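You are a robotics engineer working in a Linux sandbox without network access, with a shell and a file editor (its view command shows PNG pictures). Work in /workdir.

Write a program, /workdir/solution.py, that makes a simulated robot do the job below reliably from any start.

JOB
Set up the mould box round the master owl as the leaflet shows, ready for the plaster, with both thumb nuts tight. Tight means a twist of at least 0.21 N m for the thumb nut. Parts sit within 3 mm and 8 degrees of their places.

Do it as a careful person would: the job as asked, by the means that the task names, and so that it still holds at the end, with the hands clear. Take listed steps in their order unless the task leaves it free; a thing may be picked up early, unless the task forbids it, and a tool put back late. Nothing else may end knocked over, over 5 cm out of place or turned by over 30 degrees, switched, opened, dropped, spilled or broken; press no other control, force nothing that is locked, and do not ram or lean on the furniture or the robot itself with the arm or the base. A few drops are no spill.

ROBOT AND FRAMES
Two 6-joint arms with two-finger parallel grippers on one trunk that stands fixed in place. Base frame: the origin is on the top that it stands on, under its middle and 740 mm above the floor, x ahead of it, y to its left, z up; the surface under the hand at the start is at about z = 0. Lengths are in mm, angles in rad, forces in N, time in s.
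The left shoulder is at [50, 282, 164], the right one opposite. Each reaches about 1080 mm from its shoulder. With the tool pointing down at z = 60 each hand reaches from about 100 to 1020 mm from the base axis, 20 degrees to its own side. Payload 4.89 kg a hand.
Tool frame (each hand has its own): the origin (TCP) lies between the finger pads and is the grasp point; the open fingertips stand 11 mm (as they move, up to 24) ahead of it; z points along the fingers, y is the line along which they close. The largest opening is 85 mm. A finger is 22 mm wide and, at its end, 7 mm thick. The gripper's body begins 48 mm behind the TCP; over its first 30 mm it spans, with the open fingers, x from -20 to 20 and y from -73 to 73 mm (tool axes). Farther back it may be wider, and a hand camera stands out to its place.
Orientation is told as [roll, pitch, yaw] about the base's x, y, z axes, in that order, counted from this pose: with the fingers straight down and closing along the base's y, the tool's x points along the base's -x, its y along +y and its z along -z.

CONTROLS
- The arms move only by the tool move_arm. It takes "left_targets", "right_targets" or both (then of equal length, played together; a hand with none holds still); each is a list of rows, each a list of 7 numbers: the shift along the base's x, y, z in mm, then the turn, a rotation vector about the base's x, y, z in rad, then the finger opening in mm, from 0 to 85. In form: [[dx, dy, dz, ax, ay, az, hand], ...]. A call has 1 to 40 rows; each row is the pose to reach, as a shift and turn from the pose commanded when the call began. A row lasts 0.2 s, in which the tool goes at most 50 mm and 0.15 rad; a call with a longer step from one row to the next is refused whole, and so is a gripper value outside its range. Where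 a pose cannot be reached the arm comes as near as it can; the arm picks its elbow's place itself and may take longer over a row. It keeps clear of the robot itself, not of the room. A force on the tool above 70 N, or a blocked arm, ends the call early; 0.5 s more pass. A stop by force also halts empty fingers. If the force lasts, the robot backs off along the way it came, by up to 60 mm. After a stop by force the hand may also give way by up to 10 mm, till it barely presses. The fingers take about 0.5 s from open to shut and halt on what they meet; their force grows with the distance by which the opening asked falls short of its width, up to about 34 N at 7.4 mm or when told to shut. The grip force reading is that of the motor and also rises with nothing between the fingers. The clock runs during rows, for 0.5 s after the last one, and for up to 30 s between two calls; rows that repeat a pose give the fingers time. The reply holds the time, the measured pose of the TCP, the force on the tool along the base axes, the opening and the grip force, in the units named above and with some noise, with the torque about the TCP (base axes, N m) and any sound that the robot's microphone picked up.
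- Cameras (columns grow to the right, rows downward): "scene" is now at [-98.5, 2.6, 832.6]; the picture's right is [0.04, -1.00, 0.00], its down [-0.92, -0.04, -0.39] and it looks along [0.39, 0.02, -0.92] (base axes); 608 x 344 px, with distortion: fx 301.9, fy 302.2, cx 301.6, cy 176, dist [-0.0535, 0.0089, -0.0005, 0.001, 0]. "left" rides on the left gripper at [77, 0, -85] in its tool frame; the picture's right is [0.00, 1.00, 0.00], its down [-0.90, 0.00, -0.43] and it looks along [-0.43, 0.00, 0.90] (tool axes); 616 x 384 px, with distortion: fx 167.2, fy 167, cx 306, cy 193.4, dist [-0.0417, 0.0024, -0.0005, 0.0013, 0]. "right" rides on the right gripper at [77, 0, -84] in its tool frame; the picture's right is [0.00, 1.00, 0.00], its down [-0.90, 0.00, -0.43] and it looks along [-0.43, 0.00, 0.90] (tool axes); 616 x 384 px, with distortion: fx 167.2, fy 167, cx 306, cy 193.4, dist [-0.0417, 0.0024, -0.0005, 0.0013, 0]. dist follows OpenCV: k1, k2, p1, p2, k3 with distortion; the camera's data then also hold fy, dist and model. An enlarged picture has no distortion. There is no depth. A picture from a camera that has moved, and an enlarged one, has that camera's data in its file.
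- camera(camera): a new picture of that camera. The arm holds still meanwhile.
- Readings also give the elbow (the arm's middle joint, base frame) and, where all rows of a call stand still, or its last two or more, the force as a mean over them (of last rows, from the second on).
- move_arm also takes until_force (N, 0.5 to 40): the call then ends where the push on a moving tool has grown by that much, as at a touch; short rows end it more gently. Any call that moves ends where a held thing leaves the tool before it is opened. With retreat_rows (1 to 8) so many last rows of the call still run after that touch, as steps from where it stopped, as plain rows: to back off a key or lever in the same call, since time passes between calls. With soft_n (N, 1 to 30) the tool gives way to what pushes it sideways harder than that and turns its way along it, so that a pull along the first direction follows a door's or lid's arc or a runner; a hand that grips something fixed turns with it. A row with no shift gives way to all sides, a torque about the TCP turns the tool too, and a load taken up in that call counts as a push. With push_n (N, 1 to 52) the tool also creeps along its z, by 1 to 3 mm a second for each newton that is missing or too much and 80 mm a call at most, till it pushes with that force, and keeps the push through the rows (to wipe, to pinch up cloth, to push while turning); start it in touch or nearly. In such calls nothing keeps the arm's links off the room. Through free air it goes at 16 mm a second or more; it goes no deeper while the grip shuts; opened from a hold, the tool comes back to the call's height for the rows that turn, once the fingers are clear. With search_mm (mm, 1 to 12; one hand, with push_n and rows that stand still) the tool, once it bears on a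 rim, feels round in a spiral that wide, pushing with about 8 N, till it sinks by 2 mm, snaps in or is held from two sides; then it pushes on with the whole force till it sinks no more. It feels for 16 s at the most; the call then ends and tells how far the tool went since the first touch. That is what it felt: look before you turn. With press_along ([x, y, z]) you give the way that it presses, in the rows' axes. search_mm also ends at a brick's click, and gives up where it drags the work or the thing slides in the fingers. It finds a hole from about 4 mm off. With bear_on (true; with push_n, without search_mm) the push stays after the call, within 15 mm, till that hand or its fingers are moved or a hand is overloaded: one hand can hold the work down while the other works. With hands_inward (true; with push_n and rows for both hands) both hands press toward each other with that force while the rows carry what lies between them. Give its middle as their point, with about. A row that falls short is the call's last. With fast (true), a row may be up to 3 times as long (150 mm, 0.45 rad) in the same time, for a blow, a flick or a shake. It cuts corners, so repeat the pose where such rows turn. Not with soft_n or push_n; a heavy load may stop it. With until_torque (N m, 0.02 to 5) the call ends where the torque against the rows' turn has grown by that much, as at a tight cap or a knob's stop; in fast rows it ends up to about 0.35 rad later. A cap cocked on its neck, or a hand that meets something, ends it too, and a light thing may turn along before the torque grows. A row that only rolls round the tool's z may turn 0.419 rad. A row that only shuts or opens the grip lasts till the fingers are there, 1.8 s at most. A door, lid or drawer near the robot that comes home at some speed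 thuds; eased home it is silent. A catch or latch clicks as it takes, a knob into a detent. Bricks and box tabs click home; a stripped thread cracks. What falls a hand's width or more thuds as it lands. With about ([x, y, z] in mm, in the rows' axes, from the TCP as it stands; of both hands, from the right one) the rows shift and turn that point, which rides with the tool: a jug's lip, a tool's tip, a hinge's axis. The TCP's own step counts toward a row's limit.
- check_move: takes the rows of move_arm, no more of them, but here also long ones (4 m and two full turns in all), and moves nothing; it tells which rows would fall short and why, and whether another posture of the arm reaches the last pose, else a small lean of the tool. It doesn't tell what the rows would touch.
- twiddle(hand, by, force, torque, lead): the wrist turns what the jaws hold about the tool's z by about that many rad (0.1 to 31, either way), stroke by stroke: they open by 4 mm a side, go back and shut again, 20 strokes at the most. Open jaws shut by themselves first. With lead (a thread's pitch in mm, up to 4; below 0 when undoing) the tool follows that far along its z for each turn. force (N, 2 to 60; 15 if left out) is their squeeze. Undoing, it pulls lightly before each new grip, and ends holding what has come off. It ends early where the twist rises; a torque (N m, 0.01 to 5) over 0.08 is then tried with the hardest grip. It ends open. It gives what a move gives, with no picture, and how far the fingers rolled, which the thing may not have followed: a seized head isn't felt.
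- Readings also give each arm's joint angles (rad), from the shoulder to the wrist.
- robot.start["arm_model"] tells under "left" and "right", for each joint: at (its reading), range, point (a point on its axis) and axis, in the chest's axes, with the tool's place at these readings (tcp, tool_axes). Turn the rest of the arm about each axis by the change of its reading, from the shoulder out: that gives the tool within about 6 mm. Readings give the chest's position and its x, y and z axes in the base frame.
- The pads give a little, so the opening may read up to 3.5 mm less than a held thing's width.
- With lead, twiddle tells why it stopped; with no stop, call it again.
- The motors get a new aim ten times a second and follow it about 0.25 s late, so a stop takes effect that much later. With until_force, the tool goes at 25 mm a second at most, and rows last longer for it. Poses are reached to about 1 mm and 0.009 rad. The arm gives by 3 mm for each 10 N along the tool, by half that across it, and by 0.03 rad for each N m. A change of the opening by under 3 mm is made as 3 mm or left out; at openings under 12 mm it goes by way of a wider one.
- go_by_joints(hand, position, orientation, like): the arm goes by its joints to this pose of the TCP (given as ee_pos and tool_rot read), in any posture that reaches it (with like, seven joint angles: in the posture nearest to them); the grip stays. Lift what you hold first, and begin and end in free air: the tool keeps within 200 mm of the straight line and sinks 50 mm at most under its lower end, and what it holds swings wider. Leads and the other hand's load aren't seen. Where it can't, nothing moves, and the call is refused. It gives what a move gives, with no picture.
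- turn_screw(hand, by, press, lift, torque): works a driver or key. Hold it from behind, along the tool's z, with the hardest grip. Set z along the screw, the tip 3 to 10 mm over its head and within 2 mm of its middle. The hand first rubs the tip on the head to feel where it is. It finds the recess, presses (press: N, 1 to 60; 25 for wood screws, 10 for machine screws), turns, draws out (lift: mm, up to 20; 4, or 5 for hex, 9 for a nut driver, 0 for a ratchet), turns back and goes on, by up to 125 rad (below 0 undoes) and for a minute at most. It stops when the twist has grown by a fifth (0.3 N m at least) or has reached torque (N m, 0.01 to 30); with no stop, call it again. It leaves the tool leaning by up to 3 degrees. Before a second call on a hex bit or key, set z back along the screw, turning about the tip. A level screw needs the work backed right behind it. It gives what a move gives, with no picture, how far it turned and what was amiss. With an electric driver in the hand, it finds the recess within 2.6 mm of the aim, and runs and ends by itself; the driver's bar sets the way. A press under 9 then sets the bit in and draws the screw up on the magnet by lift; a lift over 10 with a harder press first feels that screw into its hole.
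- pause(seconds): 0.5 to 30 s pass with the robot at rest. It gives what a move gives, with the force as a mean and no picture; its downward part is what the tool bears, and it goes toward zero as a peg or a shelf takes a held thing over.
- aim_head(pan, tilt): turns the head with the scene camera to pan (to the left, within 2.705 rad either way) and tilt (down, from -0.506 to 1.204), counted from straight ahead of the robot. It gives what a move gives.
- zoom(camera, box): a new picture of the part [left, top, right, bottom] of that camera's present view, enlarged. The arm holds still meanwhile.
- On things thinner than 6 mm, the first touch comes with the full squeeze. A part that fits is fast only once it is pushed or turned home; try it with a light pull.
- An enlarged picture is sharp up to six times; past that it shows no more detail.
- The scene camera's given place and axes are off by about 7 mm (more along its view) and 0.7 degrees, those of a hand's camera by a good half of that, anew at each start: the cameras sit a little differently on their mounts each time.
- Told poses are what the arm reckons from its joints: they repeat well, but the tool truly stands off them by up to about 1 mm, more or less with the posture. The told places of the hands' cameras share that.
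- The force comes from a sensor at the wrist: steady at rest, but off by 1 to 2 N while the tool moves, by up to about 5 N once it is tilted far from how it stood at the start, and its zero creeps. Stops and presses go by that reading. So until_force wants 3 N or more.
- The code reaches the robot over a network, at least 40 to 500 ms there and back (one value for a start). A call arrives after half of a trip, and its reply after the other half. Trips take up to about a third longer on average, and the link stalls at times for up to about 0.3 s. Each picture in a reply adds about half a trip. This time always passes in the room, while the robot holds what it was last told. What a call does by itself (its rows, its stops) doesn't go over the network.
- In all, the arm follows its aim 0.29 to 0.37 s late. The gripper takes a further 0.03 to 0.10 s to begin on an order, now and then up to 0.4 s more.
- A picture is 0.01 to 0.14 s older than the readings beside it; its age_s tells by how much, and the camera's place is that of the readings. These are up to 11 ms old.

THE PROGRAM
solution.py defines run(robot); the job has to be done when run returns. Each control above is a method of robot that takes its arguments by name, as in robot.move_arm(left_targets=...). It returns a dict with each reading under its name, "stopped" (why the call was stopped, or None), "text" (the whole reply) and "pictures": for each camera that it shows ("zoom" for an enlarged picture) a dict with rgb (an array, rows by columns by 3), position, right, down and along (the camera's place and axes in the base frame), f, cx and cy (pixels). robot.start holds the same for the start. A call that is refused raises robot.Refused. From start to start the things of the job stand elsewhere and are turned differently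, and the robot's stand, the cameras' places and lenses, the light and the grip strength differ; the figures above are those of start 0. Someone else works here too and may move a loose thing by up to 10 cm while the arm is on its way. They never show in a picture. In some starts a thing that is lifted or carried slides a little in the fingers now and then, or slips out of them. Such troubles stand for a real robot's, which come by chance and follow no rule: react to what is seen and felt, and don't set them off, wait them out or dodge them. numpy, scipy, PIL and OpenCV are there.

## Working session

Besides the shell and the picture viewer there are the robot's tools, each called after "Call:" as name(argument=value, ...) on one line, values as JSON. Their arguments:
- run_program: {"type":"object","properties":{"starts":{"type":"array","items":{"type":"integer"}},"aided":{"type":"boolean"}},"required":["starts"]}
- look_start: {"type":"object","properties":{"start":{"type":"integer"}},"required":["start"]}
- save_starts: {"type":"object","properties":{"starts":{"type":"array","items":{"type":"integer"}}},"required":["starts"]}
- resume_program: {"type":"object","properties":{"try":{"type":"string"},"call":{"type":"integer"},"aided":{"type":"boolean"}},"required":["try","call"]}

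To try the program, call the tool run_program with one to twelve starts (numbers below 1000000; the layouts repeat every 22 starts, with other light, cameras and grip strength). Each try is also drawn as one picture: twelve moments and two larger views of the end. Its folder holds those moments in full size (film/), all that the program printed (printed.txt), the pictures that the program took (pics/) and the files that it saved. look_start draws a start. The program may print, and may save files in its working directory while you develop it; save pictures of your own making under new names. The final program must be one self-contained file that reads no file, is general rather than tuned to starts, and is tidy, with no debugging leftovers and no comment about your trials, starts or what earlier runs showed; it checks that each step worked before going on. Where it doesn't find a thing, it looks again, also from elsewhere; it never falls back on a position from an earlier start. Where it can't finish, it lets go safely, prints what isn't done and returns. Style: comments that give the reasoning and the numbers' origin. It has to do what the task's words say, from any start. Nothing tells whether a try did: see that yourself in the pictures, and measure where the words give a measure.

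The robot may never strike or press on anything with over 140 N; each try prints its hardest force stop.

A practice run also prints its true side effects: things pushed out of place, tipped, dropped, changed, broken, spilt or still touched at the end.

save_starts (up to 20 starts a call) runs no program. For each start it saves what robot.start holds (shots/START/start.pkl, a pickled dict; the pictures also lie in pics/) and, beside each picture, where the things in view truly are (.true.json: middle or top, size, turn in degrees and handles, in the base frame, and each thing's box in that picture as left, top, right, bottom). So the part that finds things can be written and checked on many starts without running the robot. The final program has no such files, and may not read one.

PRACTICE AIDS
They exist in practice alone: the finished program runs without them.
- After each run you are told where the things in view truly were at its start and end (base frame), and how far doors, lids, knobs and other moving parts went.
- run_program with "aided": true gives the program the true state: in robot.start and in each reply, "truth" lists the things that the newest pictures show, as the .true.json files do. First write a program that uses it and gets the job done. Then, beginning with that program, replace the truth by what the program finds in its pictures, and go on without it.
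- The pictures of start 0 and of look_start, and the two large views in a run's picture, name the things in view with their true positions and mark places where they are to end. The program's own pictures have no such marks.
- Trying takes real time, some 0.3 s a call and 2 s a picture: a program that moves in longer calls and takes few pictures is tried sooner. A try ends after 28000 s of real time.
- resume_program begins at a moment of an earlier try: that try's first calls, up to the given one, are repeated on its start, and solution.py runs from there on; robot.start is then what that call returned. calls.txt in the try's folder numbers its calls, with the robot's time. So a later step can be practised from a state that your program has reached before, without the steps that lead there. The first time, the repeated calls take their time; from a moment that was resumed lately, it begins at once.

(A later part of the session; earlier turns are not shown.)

```bash
cd /workdir/dev; ls; wc -l *.py; cat build.sh drop.sh; cat a_geom.py b_arm.py
```

```text
a_geom.py
b_arm.py
bak1
build.sh
c_shapes.py
cov.py
cov2.py
d_view.py
dl.sh
drop.sh
e1.py
e2.py
e3.py
e4.py
e5.py
e6.py
e_find.py
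ed.py
f_parts.py
fl.py
g_rig.py
h_look.py
i_job.py
lay_0.pkl
lay_1.pkl
lay_10.pkl
lay_11.pkl
lay_2.pkl
lay_3.pkl
lay_4.pkl
lay_5.pkl
lay_6.pkl
lay_7.pkl
lay_8.pkl
lay_9.pkl
lg.sh
m1.py
m2.py
m3.py
m4.py
m5.py
m6.py
map.py
meas.py
mklay.py
mont.py
off.py
p_base.pkl
p_base2.pkl
res.sh
rests.py
s1.py
s2.py
s3.py
sh.py
slides.py
t1.py
t2.py
t3.py
t4.py
t5.py
t6.py
t7.py
t8.py
t9.py
tl.py
top.py
tune.py
u1.py
u2.py
u3.py
u4.py
u5.py
u6.py
u7.py
u8.py
u9.py
xlib.py
y_drop.py
z_debug.py
   124 a_geom.py
   167 b_arm.py
   196 c_shapes.py
    11 cov.py
    33 cov2.py
   156 d_view.py
    17 e1.py
    39 e2.py
    46 e3.py
    41 e4.py
    12 e5.py
    27 e6.py
   123 e_find.py
     9 ed.py
   106 f_parts.py
    20 fl.py
   340 g_rig.py
   314 h_look.py
   386 i_job.py
    15 m1.py
    26 m2.py
    17 m3.py
    48 m4.py
    12 m5.py
    34 m6.py
    15 map.py
    69 meas.py
    23 mklay.py
     9 mont.py
    28 off.py
    15 rests.py
    26 s1.py
    32 s2.py
    27 s3.py
    10 sh.py
     9 slides.py
    23 t1.py
    11 t2.py
    10 t3.py
    13 t4.py
    12 t5.py
    11 t6.py
    13 t7.py
    24 t8.py
    37 t9.py
    22 tl.py
    13 top.py
    27 tune.py
    14 u1.py
    19 u2.py
    28 u3.py
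    24 u4.py
    24 u5.py
    12 u6.py
    13 u7.py
    34 u8.py
    31 u9.py
    56 xlib.py
    17 y_drop.py
   125 z_debug.py
  3195 total
#!/bin/bash
cd /workdir/dev; cat a_geom.py b_arm.py c_shapes.py d_view.py e_find.py f_parts.py g_rig.py h_look.py i_job.py "$@" > ../solution.py; python -c "
import runpy,time;t=time.time();runpy.run_path('../solution.py');print('built',round(time.time()-t,1),'s')"; wc -l ../solution.py
#!/bin/bash
# drop.sh TILT PARTS
cd /workdir/dev; sed "s/TILT/$1/; s/PARTS/$2/" y_drop.py > /tmp/y.py; ./build.sh z_debug.py /tmp/y.py
import contextlib
import itertools
from collections import namedtuple

import cv2
import numpy as np
from scipy.optimize import least_squares
from scipy.spatial import ConvexHull
from scipy.spatial.transform import Rotation

# ----------------------------------------------------------------------------
# Poses: 4 x 4 matrices, mm and rad.
# ----------------------------------------------------------------------------

PI = np.pi
UP = np.array([0.0, 0.0, 1.0])
TOOL_DOWN = np.diag([-1.0, 1.0, -1.0, 1.0])     # the tool's axes at roll = pitch = yaw = 0


def pose(shift=(0, 0, 0), turn=(0, 0, 0)):
    T = np.eye(4)
    T[:3, :3] = cv2.Rodrigues(np.array(turn, float))[0]
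    T[:3, 3] = shift
    return T


def flat(x, y, yaw=0.0, z=0.0):
    return pose((x, y, z), (0, 0, yaw))


def inv(T):
    out = np.eye(4)
    out[:3, :3] = T[:3, :3].T
    out[:3, 3] = -T[:3, :3].T @ T[:3, 3]
    return out


def apply(T, points):
    return np.asarray(points, float) @ T[:3, :3].T + T[:3, 3]


def shifted(T, by):
    return pose(by) @ T


def turn_of(T):
    return Rotation.from_matrix(T[:3, :3]).as_rotvec()


def yaw_of(T):
    return np.arctan2(T[1, 0], T[0, 0])


def tilt_of(T):
    return np.arccos(np.clip(T[2, 2], -1, 1))


def distance(A, B):
    return np.linalg.norm(A[:3, 3] - B[:3, 3])


def angle(A, B):
    return np.linalg.norm(turn_of(inv(A) @ B))


def blend(A, B, share):
    """The pose that lies this share of the straight way from A to B."""
    T = A @ pose(turn=share * turn_of(inv(A) @ B))
    T[:3, 3] = A[:3, 3] + share * (B[:3, 3] - A[:3, 3])
    return T


def unit(v):
    return v / np.maximum(np.linalg.norm(v, axis=-1, keepdims=True), 1e-9)


def box(x, y, z, round_=False):
    """A box from its ranges along the three axes, as (pose of its middle, half sizes, round).
    A round one stands for the upright cylinder in it."""
    ranges = np.array([x, y, z], float)
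    return pose(ranges.mean(1)), np.abs(ranges[:, 1] - ranges[:, 0]) / 2, round_


def moved(T, boxes):
    return [(T @ frame, half, round_) for frame, half, round_ in boxes]


CUBE = np.array(list(itertools.product((-1.0, 1.0), repeat=3)))
CAN = np.array([(np.cos(t), np.sin(t), z) for t in np.arange(16) * PI / 8 for z in (-1, 1)])


def corners(frame, half, round_):
    return apply(frame, (CAN if round_ else CUBE) * half)


class Boxes:
    """A set of boxes to keep clear of."""

    FAR = 60.0      # no margin that is asked for is as wide as this

    def __init__(self, boxes):
        frames = np.array([frame for frame, _, _ in boxes]).reshape(-1, 4, 4)
        self.half = np.array([half for _, half, _ in boxes]).reshape(-1, 3)
        self.round = np.array([round_ for _, _, round_ in boxes], bool)
        self.axes, self.middle = frames[:, :3, :3], frames[:, :3, 3]
        self.extent = np.einsum("bij,bj->bi", np.abs(self.axes), self.half)

    def gap(self, balls):
        """For each row of balls (x, y, z, radius), its least distance to a box; below zero inside one."""
        points, radii = balls[..., :3], balls[..., 3]
        reach = self.extent + self.FAR + radii.max()
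        near = ((points.min((0, 1)) < self.middle + reach) & (points.max((0, 1)) > self.middle - reach)).all(1)
        least = np.full(len(balls), self.FAR)
        for i in np.nonzero(near)[0]:
            local = np.abs((points - self.middle[i]) @ self.axes[i])
            x, y, z = np.moveaxis(local - self.half[i], -1, 0)
            across = np.hypot(local[..., 0], local[..., 1]) - self.half[i, 0] if self.round[i] else beyond(x, y)
            least = np.minimum(least, (beyond(across, z) - radii).min(1))
        return least


def beyond(a, b):
    """The distance from a corner's inside, for a point that lies a and b beyond its two faces."""
    return np.where((a > 0) & (b > 0), np.hypot(a, b), np.maximum(a, b))

# ----------------------------------------------------------------------------
# The arms' kinematics and bodies.
# The link lengths are read off robot.start["arm_model"]; the left arm is the
# mirror image of the right one. Joints: pan, shoulder, elbow, three at the wrist.
# ----------------------------------------------------------------------------

SIDE = {"left": -1.0, "right": 1.0}
ARM_FOOT = np.array([60.0, -420.0, 164.0])      # the right arm's pan axis at shoulder height
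UPPER_ARM, FOREARM, WRIST, WRIST_TO_TCP = 425.0, 392.0, 100.0, 242.0
OFFSET = 134.0                                  # the tool's plane lies this far beside the pan axis
# The told joint ranges, each less 0.05 to 0.1 rad. The elbow and the fifth joint
# also stay away from stretched, where rows of tool poses would be ambiguous.
JOINT_LOW = np.array([-2.88, -1.55, 0.30, -1.05, 0.45, -2.98])
JOINT_HIGH = np.array([2.88, 1.85, 2.81, 4.65, 2.69, 2.98])


def links(hand, q):
    """Axes and joint places for rows of joint angles, as of the right arm."""
    pan, lift, elbow, w1, w2, w3 = np.atleast_2d(q).T[:, :, None]
    ahead = np.hstack([np.cos(pan), np.sin(pan), 0 * pan])
    side = np.hstack([-np.sin(pan), np.cos(pan), 0 * pan])
    upper = np.sin(lift) * ahead + np.cos(lift) * UP
    fore = np.sin(lift + elbow) * ahead + np.cos(lift + elbow) * UP
    axis = np.cos(lift + elbow - w1) * ahead - np.sin(lift + elbow - w1) * UP
    z = np.sin(w2) * np.cross(side, axis) + np.cos(w2) * side
    x = -np.cos(w3) * axis - np.sin(w3) * np.cross(z, axis)
    knee = ARM_FOOT + UPPER_ARM * upper
    wrist = knee + FOREARM * fore
    centre = wrist + OFFSET * side + WRIST * axis
    flip = np.array([1, SIDE[hand], 1])
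    parts = dict(side=side, upper=upper, fore=fore, axis=axis, x=x, z=z, knee=knee,
                 wrist=wrist, centre=centre, foot=ARM_FOOT + 0 * knee)
    return {name: value * flip for name, value in parts.items()}


def tool_poses(hand, q):
    k = links(hand, q)
    T = np.tile(np.eye(4), (len(k["z"]), 1, 1))
    T[:, :3, 0], T[:, :3, 1], T[:, :3, 2] = k["x"], np.cross(k["z"], k["x"]), k["z"]
    T[:, :3, 3] = k["centre"] + WRIST_TO_TCP * k["z"]
    return T


def joints_for(hand, poses):
    """Joint angles for tool poses, elbow up; NaN where a pose is out of reach."""
    T = np.asarray(poses).reshape(-1, 4, 4)
    flip = np.array([1, SIDE[hand], 1])
    x, z = T[:, :3, 0] * flip, T[:, :3, 2] * flip
    centre = T[:, :3, 3] * flip - WRIST_TO_TCP * z - ARM_FOOT
    with np.errstate(invalid="ignore"):
        pan = (np.arctan2(centre[:, 1], centre[:, 0])
               - np.arcsin(OFFSET / np.hypot(centre[:, 0], centre[:, 1])))
        ahead = np.stack([np.cos(pan), np.sin(pan), 0 * pan], 1)
        side = np.cross(UP, ahead)
        axis = unit(np.cross(z, side))
        wrist = centre - WRIST * axis
        out, high = (wrist * ahead).sum(1), wrist[:, 2]
        elbow = np.arccos((out ** 2 + high ** 2 - UPPER_ARM ** 2 - FOREARM ** 2)
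                          / (2 * UPPER_ARM * FOREARM))
        lift = np.arctan2(out, high) - np.arctan2(FOREARM * np.sin(elbow),
                                                  UPPER_ARM + FOREARM * np.cos(elbow))
        w1 = lift + elbow - np.arctan2(-axis[:, 2], (axis * ahead).sum(1))
        w2 = np.arccos((z * side).sum(1))
        w3 = np.arctan2((np.cross(x, axis) * z).sum(1), -(axis * x).sum(1))
        q = np.stack([pan, lift, elbow, w1, w2, w3], 1)
        q[~((q >= JOINT_LOW) & (q <= JOINT_HIGH)).all(1)] = np.nan
    return q


def capsules(hand, q):
    """The arm's links as (name, one end, other end, radius), sized like a UR5e's."""
    k = links(hand, q)
    side, foot, knee, wrist, centre, z = (k[n] for n in ("side", "foot", "knee", "wrist", "centre", "z"))
    return [
        ("foot", foot - 160 * UP, foot - 130 * UP, 75),
        ("column", foot - 100 * UP, foot + 20 * UP, 60),
        ("shoulder", foot + 38 * side, foot + 158 * side, 60),
        ("upper", foot + 138 * side, foot + 138 * side + 400 * k["upper"], 52),
        ("elbow", knee + 27 * side, knee + 147 * side, 58),
        ("fore", knee + 7 * side, wrist + 7 * side, 40),
        ("wrist1", wrist - 13 * side, wrist + 127 * side, 41),
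        ("wrist2", centre - 110 * k["axis"], centre + 10 * k["axis"], 41),
        ("wrist3", centre - 20 * z, centre + 112 * z, 41),
    ]


def tip_reach(opening):
    """How far the fingertips stand ahead of the TCP. They swing on 57 mm links; this
    gives the told 11 mm when open and 24 mm when shut, and agrees with touching the table."""
    return np.sqrt(57.15 ** 2 - (opening / 2 - 5.1) ** 2) - 32.3


def hand_boxes(opening):
    """The gripper without its camera, in the tool frame, from the told sizes and from pictures of it."""
    half, tip = opening / 2, tip_reach(opening)
    boxes = [box((-15, 15), (-38, 38), (-105, -48)),
             box((-38, 38), (-38, 38), (-135, -103)),
             box((-55, -30), (-18, 18), (-122, -82))]
    for s in (-1, 1):
        boxes += [box((-11, 11), (s * half, s * (half + 7.5)), (tip - 38, tip)),
                  box((-7, 7), (s * half, s * (half + 14.5)), (tip - 42, tip - 6)),
                  box((-17, 17), (s * (half + 2), s * (half + 34)), (tip - 66, tip - 42)),
                  box((-19, 19), (s * max(half - 14, 5), s * (62 + opening / 7.7)), (tip - 104, tip - 62))]
    return boxes


def hand_balls(opening):
    """The gripper as balls (x, y, z, radius) in the tool frame, for planning."""
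    half, tip = opening / 2, tip_reach(opening)
    balls = [(0, 0, -66, 20), (0, 0, -90, 26), (0, 0, -122, 40), (-41, 0, -102, 25), (82, 0, -100, 21),
             (52, 0, -114, 12)]
    knuckle = np.array([half + 27.5, tip - 52])
    driver = np.array([61 + opening / 21, -67 - opening / 3.9])
    for s in (-1, 1):
        balls += [(x, s * (half + 3.75), tip - z, 4.2) for x in (-7.2, 0, 7.2) for z in (4, 11, 19, 28)]
        balls += [(0, s * (half + 8), tip - z, 7.5) for z in (13, 23, 33)]
        balls += [(x, s * (half + 11), tip - 46, 9) for x in (-10, 10)]
        balls += [(0, s * 27, -92, 19), (0, s * (half / 2 + 10), tip / 2 - 65, 19)]
        for share in (0, 0.33, 0.67, 1):
            y, z = knuckle + share * (driver - knuckle)
            balls += [(x, s * y, z, 9) for x in (-7, 7)]
    return np.array(balls)


def link_balls(links_):
    """Capsules as rows of balls, at most a radius apart."""
    return np.stack([np.c_[a + share * (b - a), np.full(len(a), radius)] for _, a, b, radius in links_
                     for share in np.linspace(0, 1, int(np.linalg.norm(b[0] - a[0]) / radius) + 2)], 1)


def carried(tools, balls):
    """Balls that ride with the tool, one row of them for each tool pose."""
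    points = balls[:, :3] @ tools[:, :3, :3].transpose(0, 2, 1) + tools[:, None, :3, 3]
    return np.concatenate([points, np.broadcast_to(balls[:, 3:], (*points.shape[:2], 1))], 2)


def link_gap(balls, links_):
    """For each row of balls, its least distance to these capsules."""
    least = np.inf
    for _, a, b, radius in links_:
        offset, axis = balls[..., :3] - a[:, None], (b - a)[:, None]
        share = np.clip((offset * axis).sum(2) / (axis * axis).sum(2), 0, 1)
        gaps = np.linalg.norm(offset - share[..., None] * axis, axis=2) - radius - balls[..., 3]
        least = np.minimum(least, gaps.min(1))
    return least


# The scene camera's mast, from pictures of it: a round foot, a plate and a leaning pole.
MAST = [box((-46, 46), (-46, 46), (0, 45), True), box((-80, 65), (-22, 22), (45, 115))] + moved(
    pose((-9, 0, 110), (0, -0.172, 0)), [box((-20, 20), (-20, 20), z, True) for z in ((0, 330), (330, 780))])
BALL = unit(np.array([v for v in itertools.product((-1.0, 0.0, 1.0), repeat=3) if any(v)])) * 1.1


def robot_pieces(joints, openings, eye, slack):
    """Convex pieces that cover the robot as seen from `eye`. They are grown by 0.8 mm and by
    `slack` times their distance, for the camera's error. Links round the eye itself are left out."""
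    def grow(point):
        return 0.8 + slack * np.linalg.norm(point - eye)

    boxes, pieces = MAST[:-1], []           # the pole's top is above or behind every camera's view
    for hand, q in joints.items():
        boxes += moved(tool_poses(hand, q)[0], hand_boxes(openings[hand]))
        for _, a, b, radius in capsules(hand, q):
            if min(np.linalg.norm(a - eye), np.linalg.norm(b - eye)) > 130:
                pieces.append(np.vstack([end + BALL * (radius + grow(end)) for end in (a, b)]))
    return pieces + [corners(frame, half + grow(frame[:3, 3]), round_) for frame, half, round_ in boxes]
```

```bash
cd /workdir/dev; cat c_shapes.py d_view.py
```

```text
# ----------------------------------------------------------------------------
# Shapes: unions of convex pieces, plus lines that lie in their faces.
# ----------------------------------------------------------------------------

def ring(x, y, z, a, b=None, start=0.0, end=2 * PI, n=25):
    t = np.linspace(start, end, n)
    return np.c_[x + a * np.cos(t), y + (b or a) * np.sin(t), np.full(n, z)]


def lathe(profile, x=0.0):
    """A convex turned piece from (radius, height) pairs."""
    return np.vstack([ring(x, 0, z, r, n=33)[:-1] for r, z in profile])


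def prism(outline, z0, z1):
    return np.array([(x, y, z) for x, y in outline for z in (z0, z1)], float)


def brick(x, y, z):
    return corners(*box(x, y, z))


def egg(middle, radii, bluntness=2.0, roll=0.0):
    """An ellipsoid round the x axis; a bluntness over 2 makes its flanks straighter."""
    t = np.linspace(-PI / 2, PI / 2, 15)
    along = np.sign(t) * np.abs(np.sin(t)) ** (2 / bluntness)
    across = np.abs(np.cos(t)) ** (2 / bluntness)
    round_x = np.linspace(0, 2 * PI, 24, endpoint=False)
    points = np.array([(a, r * np.cos(w), r * np.sin(w)) for a, r in zip(along, across) for w in round_x])
    return apply(pose(middle, (roll, 0, 0)), np.unique(points.round(5), axis=0) * radii)


class Shape:
    """Holds points along all edges that a picture may show, `step` mm apart.
    A line is (points, normal of the face that it lies in)."""

    def __init__(self, pieces, lines=(), step=1.5, rounded=False):
        hulls = [ConvexHull(piece) for piece in pieces]
        self.pieces = [hull.points[hull.vertices] for hull in hulls]
        self.planes = [np.unique(hull.equations.round(5), axis=0) for hull in hulls]
        self.cloud = np.vstack(self.pieces)
        self.middle = (self.cloud.min(0) + self.cloud.max(0)) / 2
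        self.radius = np.linalg.norm(self.cloud - self.middle, axis=1).max()
        self.boxes = [self._box_round(piece) for piece in self.pieces]
        samples = [self._hull_edges(hull, i, step) for i, hull in enumerate(hulls)]
        for points, normal in lines:
            normals = np.tile(normal, (len(points) - 1, 1))
            samples.append(self._along(points[:-1], points[1:], normals, normals, step))
        self.points, self.ways, self.left, self.right = np.split(np.vstack(samples), 4, axis=1)
        # Facets under 25 degrees apart stand for a round face, which shows only its outline.
        bend = (self.left * self.right).sum(1)
        self.sharp = ((bend < np.cos(np.radians(25))) | (bend > 1 - 1e-9)) & (not rounded)

    @staticmethod
    def _box_round(piece):
        low, high = piece.min(0), piece.max(0)
        radii = np.linalg.norm((piece - (low + high) / 2)[:, :2], axis=1)
        return box(*zip(low, high), round_=radii.max() < 0.51 * (high - low)[:2].min())

    @staticmethod
    def _along(a, b, left, right, step):
        count = np.maximum(np.round(np.linalg.norm(b - a, axis=1) / step), 1).astype(int)
        edge = np.repeat(np.arange(len(a)), count)
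        share = np.concatenate([(np.arange(n) + 0.5) / n for n in count])[:, None]
        return np.hstack([a[edge] + share * (b - a)[edge], unit(b - a)[edge], left[edge], right[edge]])

    def _hull_edges(self, hull, index, step):
        face, k = np.nonzero(hull.neighbors > np.arange(len(hull.simplices))[:, None])
        left, right = hull.equations[face, :3], hull.equations[hull.neighbors[face, k], :3]
        a, b = (hull.points[hull.simplices[face, (k + i) % 3]] for i in (1, 2))
        bent = (left * right).sum(1) < 1 - 1e-5
        samples = self._along(a[bent], b[bent], left[bent], right[bent], step)
        for i, planes in enumerate(self.planes):       # seams between pieces do not show
            if i != index:
                samples = samples[(samples[:, :3] @ planes[:, :3].T + planes[:, 3]).max(1) > 0.05]
        return samples

    def gap(self, balls):
        """The least distance of balls (x, y, z, radius) from the shape's faces."""
        return min(((balls[:, :3] @ planes[:, :3].T + planes[:, 3]).max(1) - balls[:, 3]).min()
                   for planes in self.planes)

    def hides(self, points, eye, grow):
        """Which points lie behind this shape grown by so many mm; all in the shape's frame."""
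        hidden = np.zeros(len(points), bool)
        for planes in self.planes:
            start = points @ planes[:, :3].T + planes[:, 3] - grow
            fall = start - (planes[:, :3] @ eye + planes[:, 3] - grow)
            cross = start / np.where(np.abs(fall) < 1e-9, 1e-9, fall)
            enter = np.where(fall >= 0, cross, 0).max(1)
            leave = np.where(fall < 0, cross, 1).min(1)
            hidden |= np.maximum(enter, 0) < np.minimum(leave, 1)
        return hidden

    def edges_seen_from(self, eye):
        sight = unit(eye - self.points)
        left, right = (sight * self.left).sum(1), (sight * self.right).sum(1)
        outline = (left > 0) != (right > 0)
        seen = np.nonzero(outline | (self.sharp & (np.minimum(left, right) > 0.05)))[0]
        seen = seen[~self.hides(self.points[seen], eye, -0.2)]
        return self.points[seen], self.ways[seen]


# All sizes below were measured in enlarged hand-camera pictures of the parts.
# A part's origin lies under its middle, with x along its length.

PLATE_TOP, GROOVE_FLOOR, BOX_TOP, SCREW_TOP = 22.0, 14.0, 84.0, 113.6
CLAY_HEIGHT = 16.0
POST_X, GROOVE_Y, NOTCH_X, NOTCH_DEPTH = 98.0, 50.0, 74.0, 31.0
SLOT = 4.35                     # half the width of the grooves and notches; boards are 8 thick
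STUD_HOLES = ((-54.0, 33.0), (50.0, 33.0))
CLAW_HOLE_X = 9.0


def base_shape():
    """The painted owl's head points to -x, which tells the base's two ends apart."""
    pieces = [brick((-120, 120), (-78, 78), (2, PLATE_TOP))]
    lines = [ring(-38.5, 0, PLATE_TOP, 16.2, 18.15, 0.7, 2 * PI - 0.7)]
    for s in (-1, 1):
        pieces += [lathe([(9, PLATE_TOP), (9, BOX_TOP)], s * POST_X),
                   lathe([(4, BOX_TOP), (4, SCREW_TOP - 1), (3, SCREW_TOP)], s * POST_X)]
        groove = np.array([(1, 1), (-1, 1), (-1, -1), (1, -1), (1, 1)]) * (95.5, SLOT) + (0, s * GROOVE_Y)
        lines += [np.c_[groove, np.full(5, PLATE_TOP)],
                  ring(-1.4, 0, PLATE_TOP, 28.05, 20.55, s * 0.7, s * 2.5, 13),
                  ring(26, s * 12.55, PLATE_TOP, 5, 10.25, -s * 1.2, s * 2.8, 13)]
    return Shape(pieces, [(line, UP) for line in lines], step=3.0)


def clay_shape(side):
    """The half that lies at +y (side 1) or -y. Its origin is that of the whole bed.
    The outline is cut into convex slices where its inner edge turns inward."""
    inner = [[(-69, 0.3), (-55.3, 0.3), (-51.8, 13)], [(-51.8, 13), (-44, 19.2)], [(-44, 19.2), (-27, 20), (-13, 21.6)],
             [(-13, 21.6), (12.2, 22.6), (18.2, 25.6)], [(18.2, 25.6), (30.4, 25.6)],
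             [(30.4, 25.6), (30.9, 8.9), (69, 16)]]
    flip = np.array([1, side, 1])
    pieces = [prism(edge + [(edge[-1][0], 45.1), (edge[0][0], 45.1)], 0, CLAY_HEIGHT) * flip for edge in inner]
    lines = [(ring(x, y, CLAY_HEIGHT, 4.8) * flip, UP) for x, y in STUD_HOLES]
    lines += [(ring(x, 34, z, 3.4) * flip, way) for x in (-25, 20) for z, way in ((CLAY_HEIGHT, UP), (0, -UP))]
    return Shape(pieces, lines, step=2.0)


def board_shape(length, height, notch_at, notches_up):
    """A board with two notches whose mouths flare. Its outline is given as (x, depth from the notched edge)."""
    end, inner, outer = length / 2, notch_at - SLOT, notch_at + SLOT
    outlines = [[(x, depth) for x in (-end, end) for depth in (NOTCH_DEPTH, height)],
                [(s * x, depth) for s in (-1, 1) for x, depth in ((inner, NOTCH_DEPTH), (inner, 2), (inner - 1.5, 0))]]
    tooth = [(outer, NOTCH_DEPTH), (outer, 2), (outer + 1.5, 0), (end, 0), (end, NOTCH_DEPTH)]
    outlines += [[(s * x, depth) for x, depth in tooth] for s in (-1, 1)]
    return Shape([np.array([(x, y, height - depth if notches_up else depth) for x, depth in outline for y in (-4.1, 4.1)])
                  for outline in outlines], step=2.0)


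def owl_shape():
    """It lies on its back: head at -x, body, beak and two feet."""
    return Shape([egg((-25.5, 0, 15.6), (15.5, 17.7, 15.6)), egg((10.2, 0, 15.7), (25.5, 20.2, 14.2), 2.4),
                  egg((-19.6, 0, 29.5), (4, 8.4, 9))]
                 + [egg((37.6, s * 12.4, 24.4), (5.2, 5.7, 11), roll=-s * 0.72) for s in (-1, 1)],
                 step=3.0, rounded=True)


def plug_shape():
    return Shape([prism([(-18.3, -8), (18.3, -14.8), (18.3, 14.8), (-18.3, 8)], 0, 26)])


def stud_shape():
    return Shape([lathe([(3.3, 0), (4.4, 1.9), (4.4, 10.2)]),
                  lathe([(7.4, 10.2), (7.2, 18.8), (5.5, 22.8)])], step=1.0)


def claw_shape():
    """A bar on two feet; the toe that hooks over the short board is at -x."""
    return Shape([brick((-26.9, 26.9), (-11.9, 11.9), (6, 17))]
                 + [brick((s * 20.1, s * 26.9), (-11.9, 11.9), (0, 6)) for s in (-1, 1)],
                 [(ring(CLAW_HOLE_X, 0, 17, 4.8), UP), (ring(CLAW_HOLE_X, 0, 6, 4.8), -UP)])


def nut_shape():
    """A chamfered knob with twelve lobes, on a boss. Every other lobe belongs to one convex piece."""
    turns = np.arange(12)[:, None] * PI / 6 + np.linspace(0, PI / 6, 7)
    lobes = (14.5 - 0.5 * np.cos(12 * turns))[..., None] * np.dstack([np.cos(turns), np.sin(turns)])
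    halves = [np.vstack(lobes[i::2]) for i in (0, 1)]
    return Shape([lathe([(9, 0), (9, 5.3)])]
                 + [np.vstack([prism(half, 6.4, 16.3), prism(0.94 * half, 5.3, 17.4)]) for half in halves],
                 [(ring(0, 0, 17.4, 4.3, n=49), UP), (ring(0, 0, 0, 4.3, n=49), -UP)])


def leaflet_shape():
    """A panel on a prop, leaning back by 31 degrees; its origin is the middle of its foot."""
    shape = Shape([np.array([(x, y, z) for x in (-210, 210) for y, z in ((0, 3), (160, 265), (193, 3))])], step=5.0)
    shape.boxes = moved(pose(turn=(-np.radians(31), 0, 0)), [box((-210, 210), (0, 160), (0, 310))])
    return shape


def joined(*placed, step):
    return Shape([apply(T, piece) for shape, T in placed for piece in shape.pieces], step=step)

# ----------------------------------------------------------------------------
# Pictures, and fitting a shape's edges to them.
# ----------------------------------------------------------------------------

def camera_pose(picture):
    T = np.eye(4)
    T[:3, :3] = Rotation.from_matrix(np.c_[picture["right"], picture["down"], picture["along"]]).as_matrix()
    T[:3, 3] = picture["position"]
    return T


def fill(clouds, size):
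    canvas = np.zeros((size[1], size[0]), np.uint8)
    for pixels in clouds:
        cv2.fillConvexPoly(canvas, cv2.convexHull((np.clip(pixels, -3e4, 3e4) * 8).astype(np.int32)), 1, shift=3)
    return canvas


def grown(mask, pixels):
    width = 2 * int(round(pixels)) + 1
    return cv2.dilate(mask.astype(np.uint8), cv2.getStructuringElement(cv2.MORPH_ELLIPSE, (width, width))) > 0


class View:
    """A picture without distortion, with its camera's pose."""

    def __init__(self, rgb, T, f, centre):
        # The told centre counts from the picture's corner; pixel indices count from a pixel's middle.
        self.rgb, self.T, self.f, self.centre = rgb, T, f, np.array(centre) - 0.5
        self.size = np.array(rgb.shape[1::-1])
        self.smooth = cv2.GaussianBlur(rgb.astype(np.float32), (0, 0), 0.7)
        # Most pixels lie on plain faces, so the median step between them is the grain.
        grain = np.median(np.linalg.norm(self.smooth[::3, 2:] - self.smooth[::3, :-2], axis=2))
        self.faintest_edge = max(5.0, 2.2 * grain)
        self.blocked = np.zeros(rgb.shape[:2], bool)    # where the robot itself is in the picture

    @property
    def eye(self):
        return self.T[:3, 3]

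    def project(self, points):
        c = apply(inv(self.T), points)
        return c[..., :2] / np.maximum(c[..., 2:], 1.0) * self.f + self.centre

    def on_level(self, pixels, z):
        """Where the sight lines of these pixels meet the height z (far off if they do not)."""
        flat_rays = (np.asarray(pixels, float) - self.centre) / self.f
        rays = np.concatenate([flat_rays, np.ones_like(flat_rays[..., :1])], -1) @ self.T[:3, :3].T
        return self.eye + rays * (z - self.eye[2]) / np.minimum(rays[..., 2:], -1e-3)

    def pixels_per_mm(self, point):
        return self.f / max(apply(inv(self.T), point)[2], 1.0)

    def inside(self, pixels, border=0.0):
        return ((pixels > border) & (pixels < self.size - 1 - border)).all(-1)

    def at(self, mask, points):
        """The mask's value where these points appear; False outside the picture."""
        pixels = self.project(points)
        column, row = np.clip(pixels.round().astype(int), 0, self.size - 1).T
        return mask[row, column] & self.inside(pixels, 3)

    def outline(self, pieces):
        """The mask of the pixels that these convex pieces cover."""
        clouds = []
        for piece in pieces:
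            depth = apply(inv(self.T), piece)[:, 2:] - 10       # what is nearer than 10 mm is cut off
            ahead = depth[:, 0] > 0
            a, b = depth[ahead, None], depth[~ahead]
            cuts = (piece[~ahead] * a - piece[ahead, None] * b) / (a - b)
            if ahead.any():
                clouds.append(self.project(np.vstack([piece[ahead], cuts.reshape(-1, 3)])))
        return fill(clouds, self.size) > 0

    def edges_near(self, pixels, along, reach):
        """For each pixel, the offset across `along` to the likeliest edge within reach."""
        across = np.c_[-along[:, 1], along[:, 0]]
        steps = np.arange(-int(reach) - 2, int(reach) + 3)
        grid = pixels[:, None] + steps[:, None] * across[:, None]
        strips = [(grid + k * along[:, None]).astype(np.float32) for k in (-1.5, 0, 1.5)]
        colour = sum(cv2.remap(self.smooth, s[..., 0], s[..., 1], cv2.INTER_LINEAR,
                               borderMode=cv2.BORDER_REPLICATE) for s in strips) / 3
        rise = np.linalg.norm(colour[:, 2:] - colour[:, :-2], axis=2)
        before, here, after, steps = rise[:, :-2], rise[:, 1:-1], rise[:, 2:], steps[2:-2]
        peak = (here >= before) & (here >= after) & (here > self.faintest_edge)
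        # The square root keeps a glaring edge from outbidding a fair one that is nearer.
        merit = peak * np.sqrt(here) * np.exp(-(steps / reach) ** 2)
        at = np.arange(len(pixels)), merit.argmax(1)
        bend = np.minimum(before[at] - 2 * here[at] + after[at], -1e-6)
        offset = steps[at[1]] + np.clip(0.5 * (before[at] - after[at]) / bend, -0.5, 0.5)
        return across, offset, peak[at]


def visible_edges(shape, T, view, others):
    """The shape's edge points that this view can show; `others` are (shape, pose) in the way."""
    points, ways = shape.edges_seen_from(apply(inv(T), view.eye))
    world = apply(T, points)
    # Edges at the table drown in their own shadow.
    keep = view.at(~view.blocked, world) & (world[:, 2] > 2.5)
    for other, at in others:
        index = np.nonzero(keep)[0]
        keep[index] = ~other.hides(apply(inv(at), world[index]), apply(inv(at), view.eye), 0.8)
    return points[keep], ways[keep]


def edge_offsets(points, ways, T, view, reach):
    pixels = view.project(apply(T, points))
    along = unit(view.project(apply(T, points + 0.2 * ways)) - pixels)
    return (pixels, *view.edges_near(pixels, along, reach))


def fit(shape, guess, view, doubt, reach, others=(), pivot=None):
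    """Moves a shape from `guess` until its edges lie on those in the view.
    doubt: how far the guess may be off in the six ways of the frame `pivot` (mm, rad).
    reach: how far to look for edges at first (mm).
    Returns the pose and the share of its visible edges that the picture bears out."""
    middle = apply(guess, shape.middle)
    pivot = pose(middle) if pivot is None else pivot
    scale = view.pixels_per_mm(middle)
    firmness = np.diag(1 / np.array(doubt, float) ** 2)
    change, T = np.zeros(6), guess
    for i, pixels_off in enumerate(np.geomspace(max(reach * scale, 3), 2.5, 7)):
        if i % 3 == 0:
            points, ways = visible_edges(shape, T, view, others)
        if len(points) < 20:
            return T, 0.0
        pixels, across, offset, found = edge_offsets(points, ways, T, view, pixels_off)
        target = (pixels * across).sum(1) + offset
        # Neighbouring points err alike: all together count as 30 measurements good to 0.15 mm.
        trust = 30 / len(points) / max(0.15 * scale, 0.4) ** 2
        for _ in range(3):
            world = apply(T, points)
            c = apply(inv(view.T), world)
            miss = target - (view.project(world) * across).sum(1)
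            slope = np.c_[across, -(across * c[:, :2]).sum(1) / c[:, 2]] * view.f / c[:, 2:]
            slope = slope @ view.T[:3, :3].T @ pivot[:3, :3]
            J = np.c_[slope, np.cross(apply(inv(pivot), world), slope)]
            weight = trust * found / (1 + (miss / max(pixels_off / 3.5, 0.7)) ** 2)
            change += np.linalg.solve(J.T * weight @ J + firmness, J.T @ (weight * miss) - firmness @ change)
            T = pivot @ pose(change[:3], change[3:]) @ inv(pivot) @ guess
    # The shapes are true to about 0.4 mm, and an edge is placed to about a pixel.
    near = max(1.2, 0.4 * scale)
    _, _, offset, found = edge_offsets(points, ways, T, view, near + 1)
    return T, float(np.mean(found & (np.abs(offset) < near)))


def best_fit(shape, guesses, view, doubt, reach, others=(), pivot=None):
    """Tries the guesses, the likeliest first, until one fits beyond doubt. A later one has to fit clearly better."""
    best = guesses[0], 0.0
    for guess in guesses:
        T, edges = fit(shape, guess, view, doubt, reach, others, pivot)
        best = (T, edges) if edges > best[1] + 0.06 else best
        if best[1] > 0.85:
            break
    return best
```

```bash
cd /workdir/dev; cat e_find.py f_parts.py
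```

```text
# ----------------------------------------------------------------------------
# Finding things: blobs of a thing's colour, matched by outline, confirmed by edges.
# ----------------------------------------------------------------------------

class Colours:
    """A view's colours as log(R/G) and log(G/B), counted from the table's own, which
    cancels the camera's cast; and its brightness over that of the table nearby."""

    def __init__(self, view, free):
        log = np.log(view.smooth + 4)
        tint = -np.diff(log, axis=2)
        sample, centre = tint[::3, ::3][free[::3, ::3]], np.array([0.09, 0.22])     # beige
        for radius in (0.18, 0.1, 0.06):
            near = sample[np.linalg.norm(sample - centre, axis=1) < radius]
            centre = np.median(near, axis=0) if len(near) > 200 else centre
        self.red, self.yellow = np.moveaxis(tint - centre, 2, 0)
        self.table = np.hypot(self.red, self.yellow) < 0.09
        weight = (self.table & free)[::8, ::8].astype(np.float32) + 1e-4
        blur = 8 * max(view.pixels_per_mm(view.on_level(view.size / 2, 0)), 1)      # 64 mm, wider than a shadow
        level = cv2.GaussianBlur(weight * log[::8, ::8, 1], (0, 0), blur) / cv2.GaussianBlur(weight, (0, 0), blur)
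        self.light = np.exp(log[..., 1] - cv2.resize(level, tuple(view.size)))
        self.grey = (np.abs(self.red + 0.1) < 0.17) & (self.yellow < -0.07) & (self.yellow > -0.42)


# Each limit lies midway between the colour clusters that the things form.
COLOUR = {
    "green": lambda c: (c.red < -0.28) & (c.yellow > -0.1),
    "yellow": lambda c: (c.yellow > 0.33) & (c.red < 0.45 * c.yellow),
    "clay": lambda c: (c.red > 0.2) & (c.yellow > 0.17 * c.red) & (c.yellow < 1.3 * c.red),
    "red": lambda c: (c.red > 0.27) & (c.yellow < 0.25 * c.red),
    "blue": lambda c: (c.red + c.yellow < -0.36) & (c.yellow < -0.1),
    "wood": lambda c: (c.red > 0.03) & (c.red < 0.25) & (c.yellow > 0.07) & (c.yellow < 0.4),
    "white": lambda c: c.grey & (c.light > 0.62),
    "black": lambda c: (c.red < 0.08) & (c.red > -0.3) & (c.yellow < 0) & (c.light < 0.55 + 0.2 * c.grey),
    "grey": lambda c: c.grey & (c.yellow < -0.11),
    "not table": lambda c: ~c.table,
}


def slide(shape, poses, view, votes, way, size):
    """Slides the shape's outline in each pose over the view, by up to `way` pixels, at a scale
    that makes its radius `size` pixels. A pixel votes 1 if it has the thing's colour, -1 if not
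    and 0 if it is hidden. The poses share their middle. Returns (merit, best pose) for each."""
    middle = apply(poses[0], shape.middle)
    pixel, shrink = view.project(middle), size / (shape.radius * view.pixels_per_mm(middle))
    edge = int(1.5 * size)
    half = np.round(np.multiply(way, shrink)).astype(int) + edge
    window = cv2.warpAffine(votes, np.c_[np.eye(2) * shrink, half - pixel * shrink], tuple(2 * half + 1))
    matches = []
    for T in poses:
        clouds = [(view.project(apply(T, piece)) - pixel) * shrink + edge for piece in shape.pieces]
        body = fill(clouds, (2 * edge + 1,) * 2)
        stencil = (1.4 * body - 0.4 * grown(body, size / 10)).astype(np.float32)
        _, most, _, corner = cv2.minMaxLoc(cv2.matchTemplate(window, stencil, cv2.TM_CCORR))
        end = view.on_level(pixel + (np.add(corner, edge) - half) / shrink, middle[2])
        matches.append((most / max(body.sum(), 1), shifted(T, end - middle)))
    return matches


def turned(T, about, yaws):
    """The pose turned about the upright through one of its own points."""
    x, y, _ = apply(T, about)
    return [flat(x, y, yaw) @ flat(-x, -y) @ T for yaw in yaws]


def guesses(kind, rest, view, votes, blob):
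    """The two likeliest poses for a blob: the best, and the best that faces the other way."""
    shape, (left, top, width, height) = kind.mark, blob
    middle = apply(rest, shape.middle)
    start = view.on_level((left + width / 2, top + height / 2), middle[2])
    radius = shape.radius * view.pixels_per_mm(start)
    step = PI / 24                          # moves the rim by 3 of the 22 pixels in the radius
    turns = kind.turns if abs(rest[2, 2]) > 0.99 else (0, 2 * PI)
    poses = turned(shifted(rest, start - middle), shape.middle, np.arange(*turns, step))
    matches = sorted(slide(shape, poses, view, votes, (width / 2 + radius / 2, height / 2 + radius / 2), 22),
                     key=lambda match: -match[0])
    best = [matches[0][1]]
    best += [T for _, T in matches if angle(T, best[0]) > PI / 2][:1]
    fine = np.linspace(-step, step, 9)
    return [max(slide(shape, turned(T, shape.middle, fine), view, votes, (radius / 4,) * 2, 55),
                key=lambda match: match[0])[1] for T in best]


def quality_of(kind, T, edges, view, coloured, free):
    """0 unless enough of the thing is in view, has its colour, stands out from what is
    round it and shows its edges; 1 if all that is wholly so."""
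    shown = min(view.at(free, apply(T, kind.mark.points)).mean() / kind.in_view, 1)
    if shown < 0.4 or edges < 0.45:
        return 0.0
    body = view.outline([apply(T, piece) for piece in kind.mark.pieces])
    rim = grown(body, 4 * view.pixels_per_mm(T[:3, 3])) & ~body
    cover, spill = ((coloured & free & area).sum() / max((free & area).sum(), 1) for area in (body, rim))
    return (cover > 0.55 and spill < 0.45) * shown * (cover - spill + 2 * edges) / 3


LEVEL = (1e-3, 1e-5, 1e-5)      # doubt about the height and tilt of a thing that rests on the table


def spot(kinds, most, view, colours, free, others, tipped=False, level=LEVEL):
    """Up to `most` things of these kinds, which share a colour, in the `free` pixels of a view,
    as (quality, kind, pose), the best first. Their pixels are taken out of `free`.
    With `tipped`, they may lie otherwise than upright."""
    coloured = COLOUR[kinds[0].colour](colours)
    found, count = [], -1
    while count < len(found) < most:        # things that touch form one blob, so look again
        count, trials = len(found), []
        votes = cv2.blur(np.where(free, np.where(coloured, 1, -1), 0).astype(np.float32), (3, 3))
        for *blob, area in cv2.connectedComponentsWithStats((votes > 0.3).astype(np.uint8))[2][1:]:
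            scale = view.pixels_per_mm(view.on_level(np.add(blob[:2], np.divide(blob[2:], 2)), 0))
            if area < 0.12 * (kinds[0].mark.radius * scale) ** 2:
                continue
            for kind, rest in [(kind, rest) for kind in kinds for rest in kind.rests[:None if tipped else 1]]:
                reach = 1.5 + 0.03 * kind.shape.radius
                for guess in guesses(kind, rest, view, votes, blob):
                    T, edges = fit(kind.shape, guess, view, (reach, reach, *level, 0.1), reach, others)
                    trials.append((quality_of(kind, T, edges, view, coloured, free), edges, kind, T))
        for quality, edges, kind, T in sorted(trials, key=lambda trial: -trial[0]):
            if quality > 0.5 and len(found) < most and quality_of(kind, T, edges, view, coloured, free) > 0.8 * quality:
                found.append((quality, kind, T))
                body = view.outline([apply(T, piece) for piece in kind.shape.pieces])
                free &= ~grown(body, 2 * view.pixels_per_mm(T[:3, 3]))
    return found

# ----------------------------------------------------------------------------
# The things of the job, how each is held, and where the leaflet puts it.
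# ----------------------------------------------------------------------------

def resting(shape, down):
    """The pose in which a shape lies on the table with this direction of its own pointing down."""
    T = pose(turn=unit(np.cross(down, -UP) + (1e-6, 0, 0)) * np.arccos(-down[2]))
    return shifted(T, -apply(T, shape.cloud)[:, 2].min() * UP)


class Kind:
    """period: the turn after which the thing looks the same.
    mark: the part of the shape that has its colour, if not all.
    in_view: the share of it that can be seen against the table.
    grips: (x, y, least height of the fingertips in the seat, width, the axis along which they close).
    lean: how far the hand may lean when it seats the thing.
    entry: how far above its seat the thing first meets what guides it.
    drop: how far above its seat it has to be let go.
    sides: its own directions that may point down after a fall, the more upright first."""

    def __init__(self, name, shape, colour=None, period=2 * PI, turns=None, mark=None, in_view=1.0,
                 grips=(), lean=0.0, entry=0.0, drop=0.0, sides=()):
        self.name, self.shape, self.colour, self.period = name, shape, colour, period
        self.turns, self.mark, self.in_view = turns or (0, period), mark or shape, in_view
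        self.grips, self.lean, self.entry, self.drop = grips, lean, entry, drop
        self.rests = [np.eye(4)] + [resting(shape, unit(np.array(down, float))) for down in sides]
        self.alike = [flat(0, 0, yaw) for yaw in np.arange(0, 2 * PI - 1e-6, period)]
        _, spread = np.unique(np.round(shape.points / 20), axis=0, return_index=True)
        self.balls = np.c_[shape.points[spread], np.full(len(spread), 3.0)]

    def like(self, T, other):
        """Of the poses that look the same as T, the one nearest to `other`."""
        yaw = yaw_of(inv(T) @ other)
        return T @ flat(0, 0, yaw if self.period == ROUND else self.period * np.round(yaw / self.period))


ROUND = PI / 6                  # a turned part is tried in twelve turns
PITCH = 1.25                    # the screws are M8
X, Y, Z = np.eye(3)
CLAYS = [Kind("clay half", clay_shape(s), "clay", lean=0.55, entry=14, sides=[s * Y, Z],
              grips=[(0, s * 33.6, 3, 23, Y), (-27, s * 32.6, 3, 25, Y), (49.7, s * 12.5, 3, 38.4, X),
                     (0, s * 33.6, 0, CLAY_HEIGHT, Z)])
         for s in (1, -1)]
# The fingertips have to stay above the clay, so the owl falls the last few millimetres.
OWL = Kind("owl", owl_shape(), "white", entry=16, drop=6.5, grips=[(9, 0, 10, 39.2, Y)])
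# The plug is the same upside down, so one of its slanting sides stands for both.
PLUG = Kind("plug", plug_shape(), "yellow", entry=16, sides=[(-6.8, 36.6, 0), X, -X],
            grips=[(-4, 0, 17.5, 25.4, Y), (0, 0, 17.5, 36.6, X), (0, 0, 0, 26, Z)])
STUD = Kind("stud", stud_shape(), "green", ROUND, entry=10.2, sides=[X, Z],
            grips=[(0, 0, 11.7, 14.8, Y), (0, 0, 0, 22.8, Z)])
LONG_BOARD = Kind("long board", board_shape(190, 70, NOTCH_X, True), "white", PI, lean=0.55, entry=24,
                  grips=[(x, 0, 48, 8, Y) for x in (0, 35)])
# Gripped in its middle, a short board would put a finger too near the post.
SHORT_BOARD = Kind("short board", board_shape(140, 62, GROOVE_Y, False), "blue", PI, lean=0.55, entry=62,
                   grips=[(26, 0, 40, 8, Y)])
CLAW = Kind("claw", claw_shape(), "red", lean=0.27, entry=SCREW_TOP - BOX_TOP + 6, sides=[Y, -Y, X, -X, Z],
            grips=[(3, 0, 7.5, 24, Y), (0, 0, 7.5, 54, X)])
# A nut slides down its screw until the thread takes it, six turns above the claw.
NUT = Kind("thumb nut", nut_shape(), "black", ROUND, entry=SCREW_TOP - 95, drop=6 * PITCH,
           sides=[(6.4, 0, -5.5), X, Z], grips=[(0, 0, 6.5, 29.1, Y), (0, 0, 0, 17.4, Z)])

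BASE = Kind("base", base_shape(), "grey")
BLOCK = Kind("stud block", Shape([brick((-85, 85), (-18, 18), (0, 16))], step=3.0), "wood", PI)
RACK = Kind("rack", Shape([brick((-35, 35), (-90, 90), (0, 18))], step=3.0), "wood", PI)
RACK_SLOTS = [flat(0, y, 0, 6) for y in (69, 23, -23, -69)]     # the long boards, then the short ones
# The leaflet faces the robot, and only its lower part is seen against the table.
LEAFLET = Kind("leaflet", leaflet_shape(), "not table", turns=(-2.4, -0.7), in_view=0.7, mark=Shape(
    [np.array([(x, y, z) for x in (-210, 210) for y, z in ((0, 3), (114, 190), (5, 3))])], step=9.0))


class Thing:
    """T is its pose, or None while that is not known; seat is where it belongs on the base.
    A board in the rack and a part in its seat ride on that `host`, at the pose `berth`."""

    def __init__(self, kind, seat=None):
        self.kind, self.seat = kind, seat
        self.T = self.last_place = self.host = self.berth = None

    @property
    def done(self):
        return self.host is not None and self.host.kind is BASE


def loaded(host, riders):
    """The kind of thing that the base or the rack makes with what rides on it.
    The white boards are too like the table, so the rack is found by the blue ones."""
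    shape = joined((host.kind.shape, np.eye(4)), *((part.kind.shape, part.berth) for part in riders), step=3.0)
    blue = [(part.kind.shape, part.berth) for part in riders if part.kind is SHORT_BOARD]
    if host.kind is RACK and blue:
        return Kind("rack", shape, "blue", mark=joined(*blue, step=6.0))
    return Kind(host.kind.name, shape, "not table")


def parts_in_order():
    """The parts in the order of the leaflet's steps, with their seats as its top view shows."""
    # The clay halves are aimed 0.15 mm outward, within their pins' play, so as to pass each other.
    seats = [(kind, flat(0, 0.15 * side, 0, PLATE_TOP)) for kind, side in zip(CLAYS, (1, -1))]
    seats += [(OWL, flat(-12, 0, 0, PLATE_TOP)), (PLUG, flat(50.3, 0, 0, PLATE_TOP))]
    seats += [(STUD, flat(x, side * y, 0, PLATE_TOP + CLAY_HEIGHT - STUD.entry))
              for side in (1, -1) for x, y in STUD_HOLES]
    seats += [(LONG_BOARD, flat(0, y, 0, GROOVE_FLOOR)) for y in (GROOVE_Y, -GROOVE_Y)]
    seats += [(SHORT_BOARD, flat(x, 0, PI / 2, PLATE_TOP)) for x in (NOTCH_X, -NOTCH_X)]
    seats += [(CLAW, flat(0, 0, yaw) @ flat(POST_X - CLAW_HOLE_X, 0, 0, BOX_TOP - 6)) for yaw in (0, PI)]
    seats += [(NUT, flat(x, 0, 0, BOX_TOP + 11)) for x in (POST_X, -POST_X)]
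    return [Thing(kind, seat) for kind, seat in seats]
```

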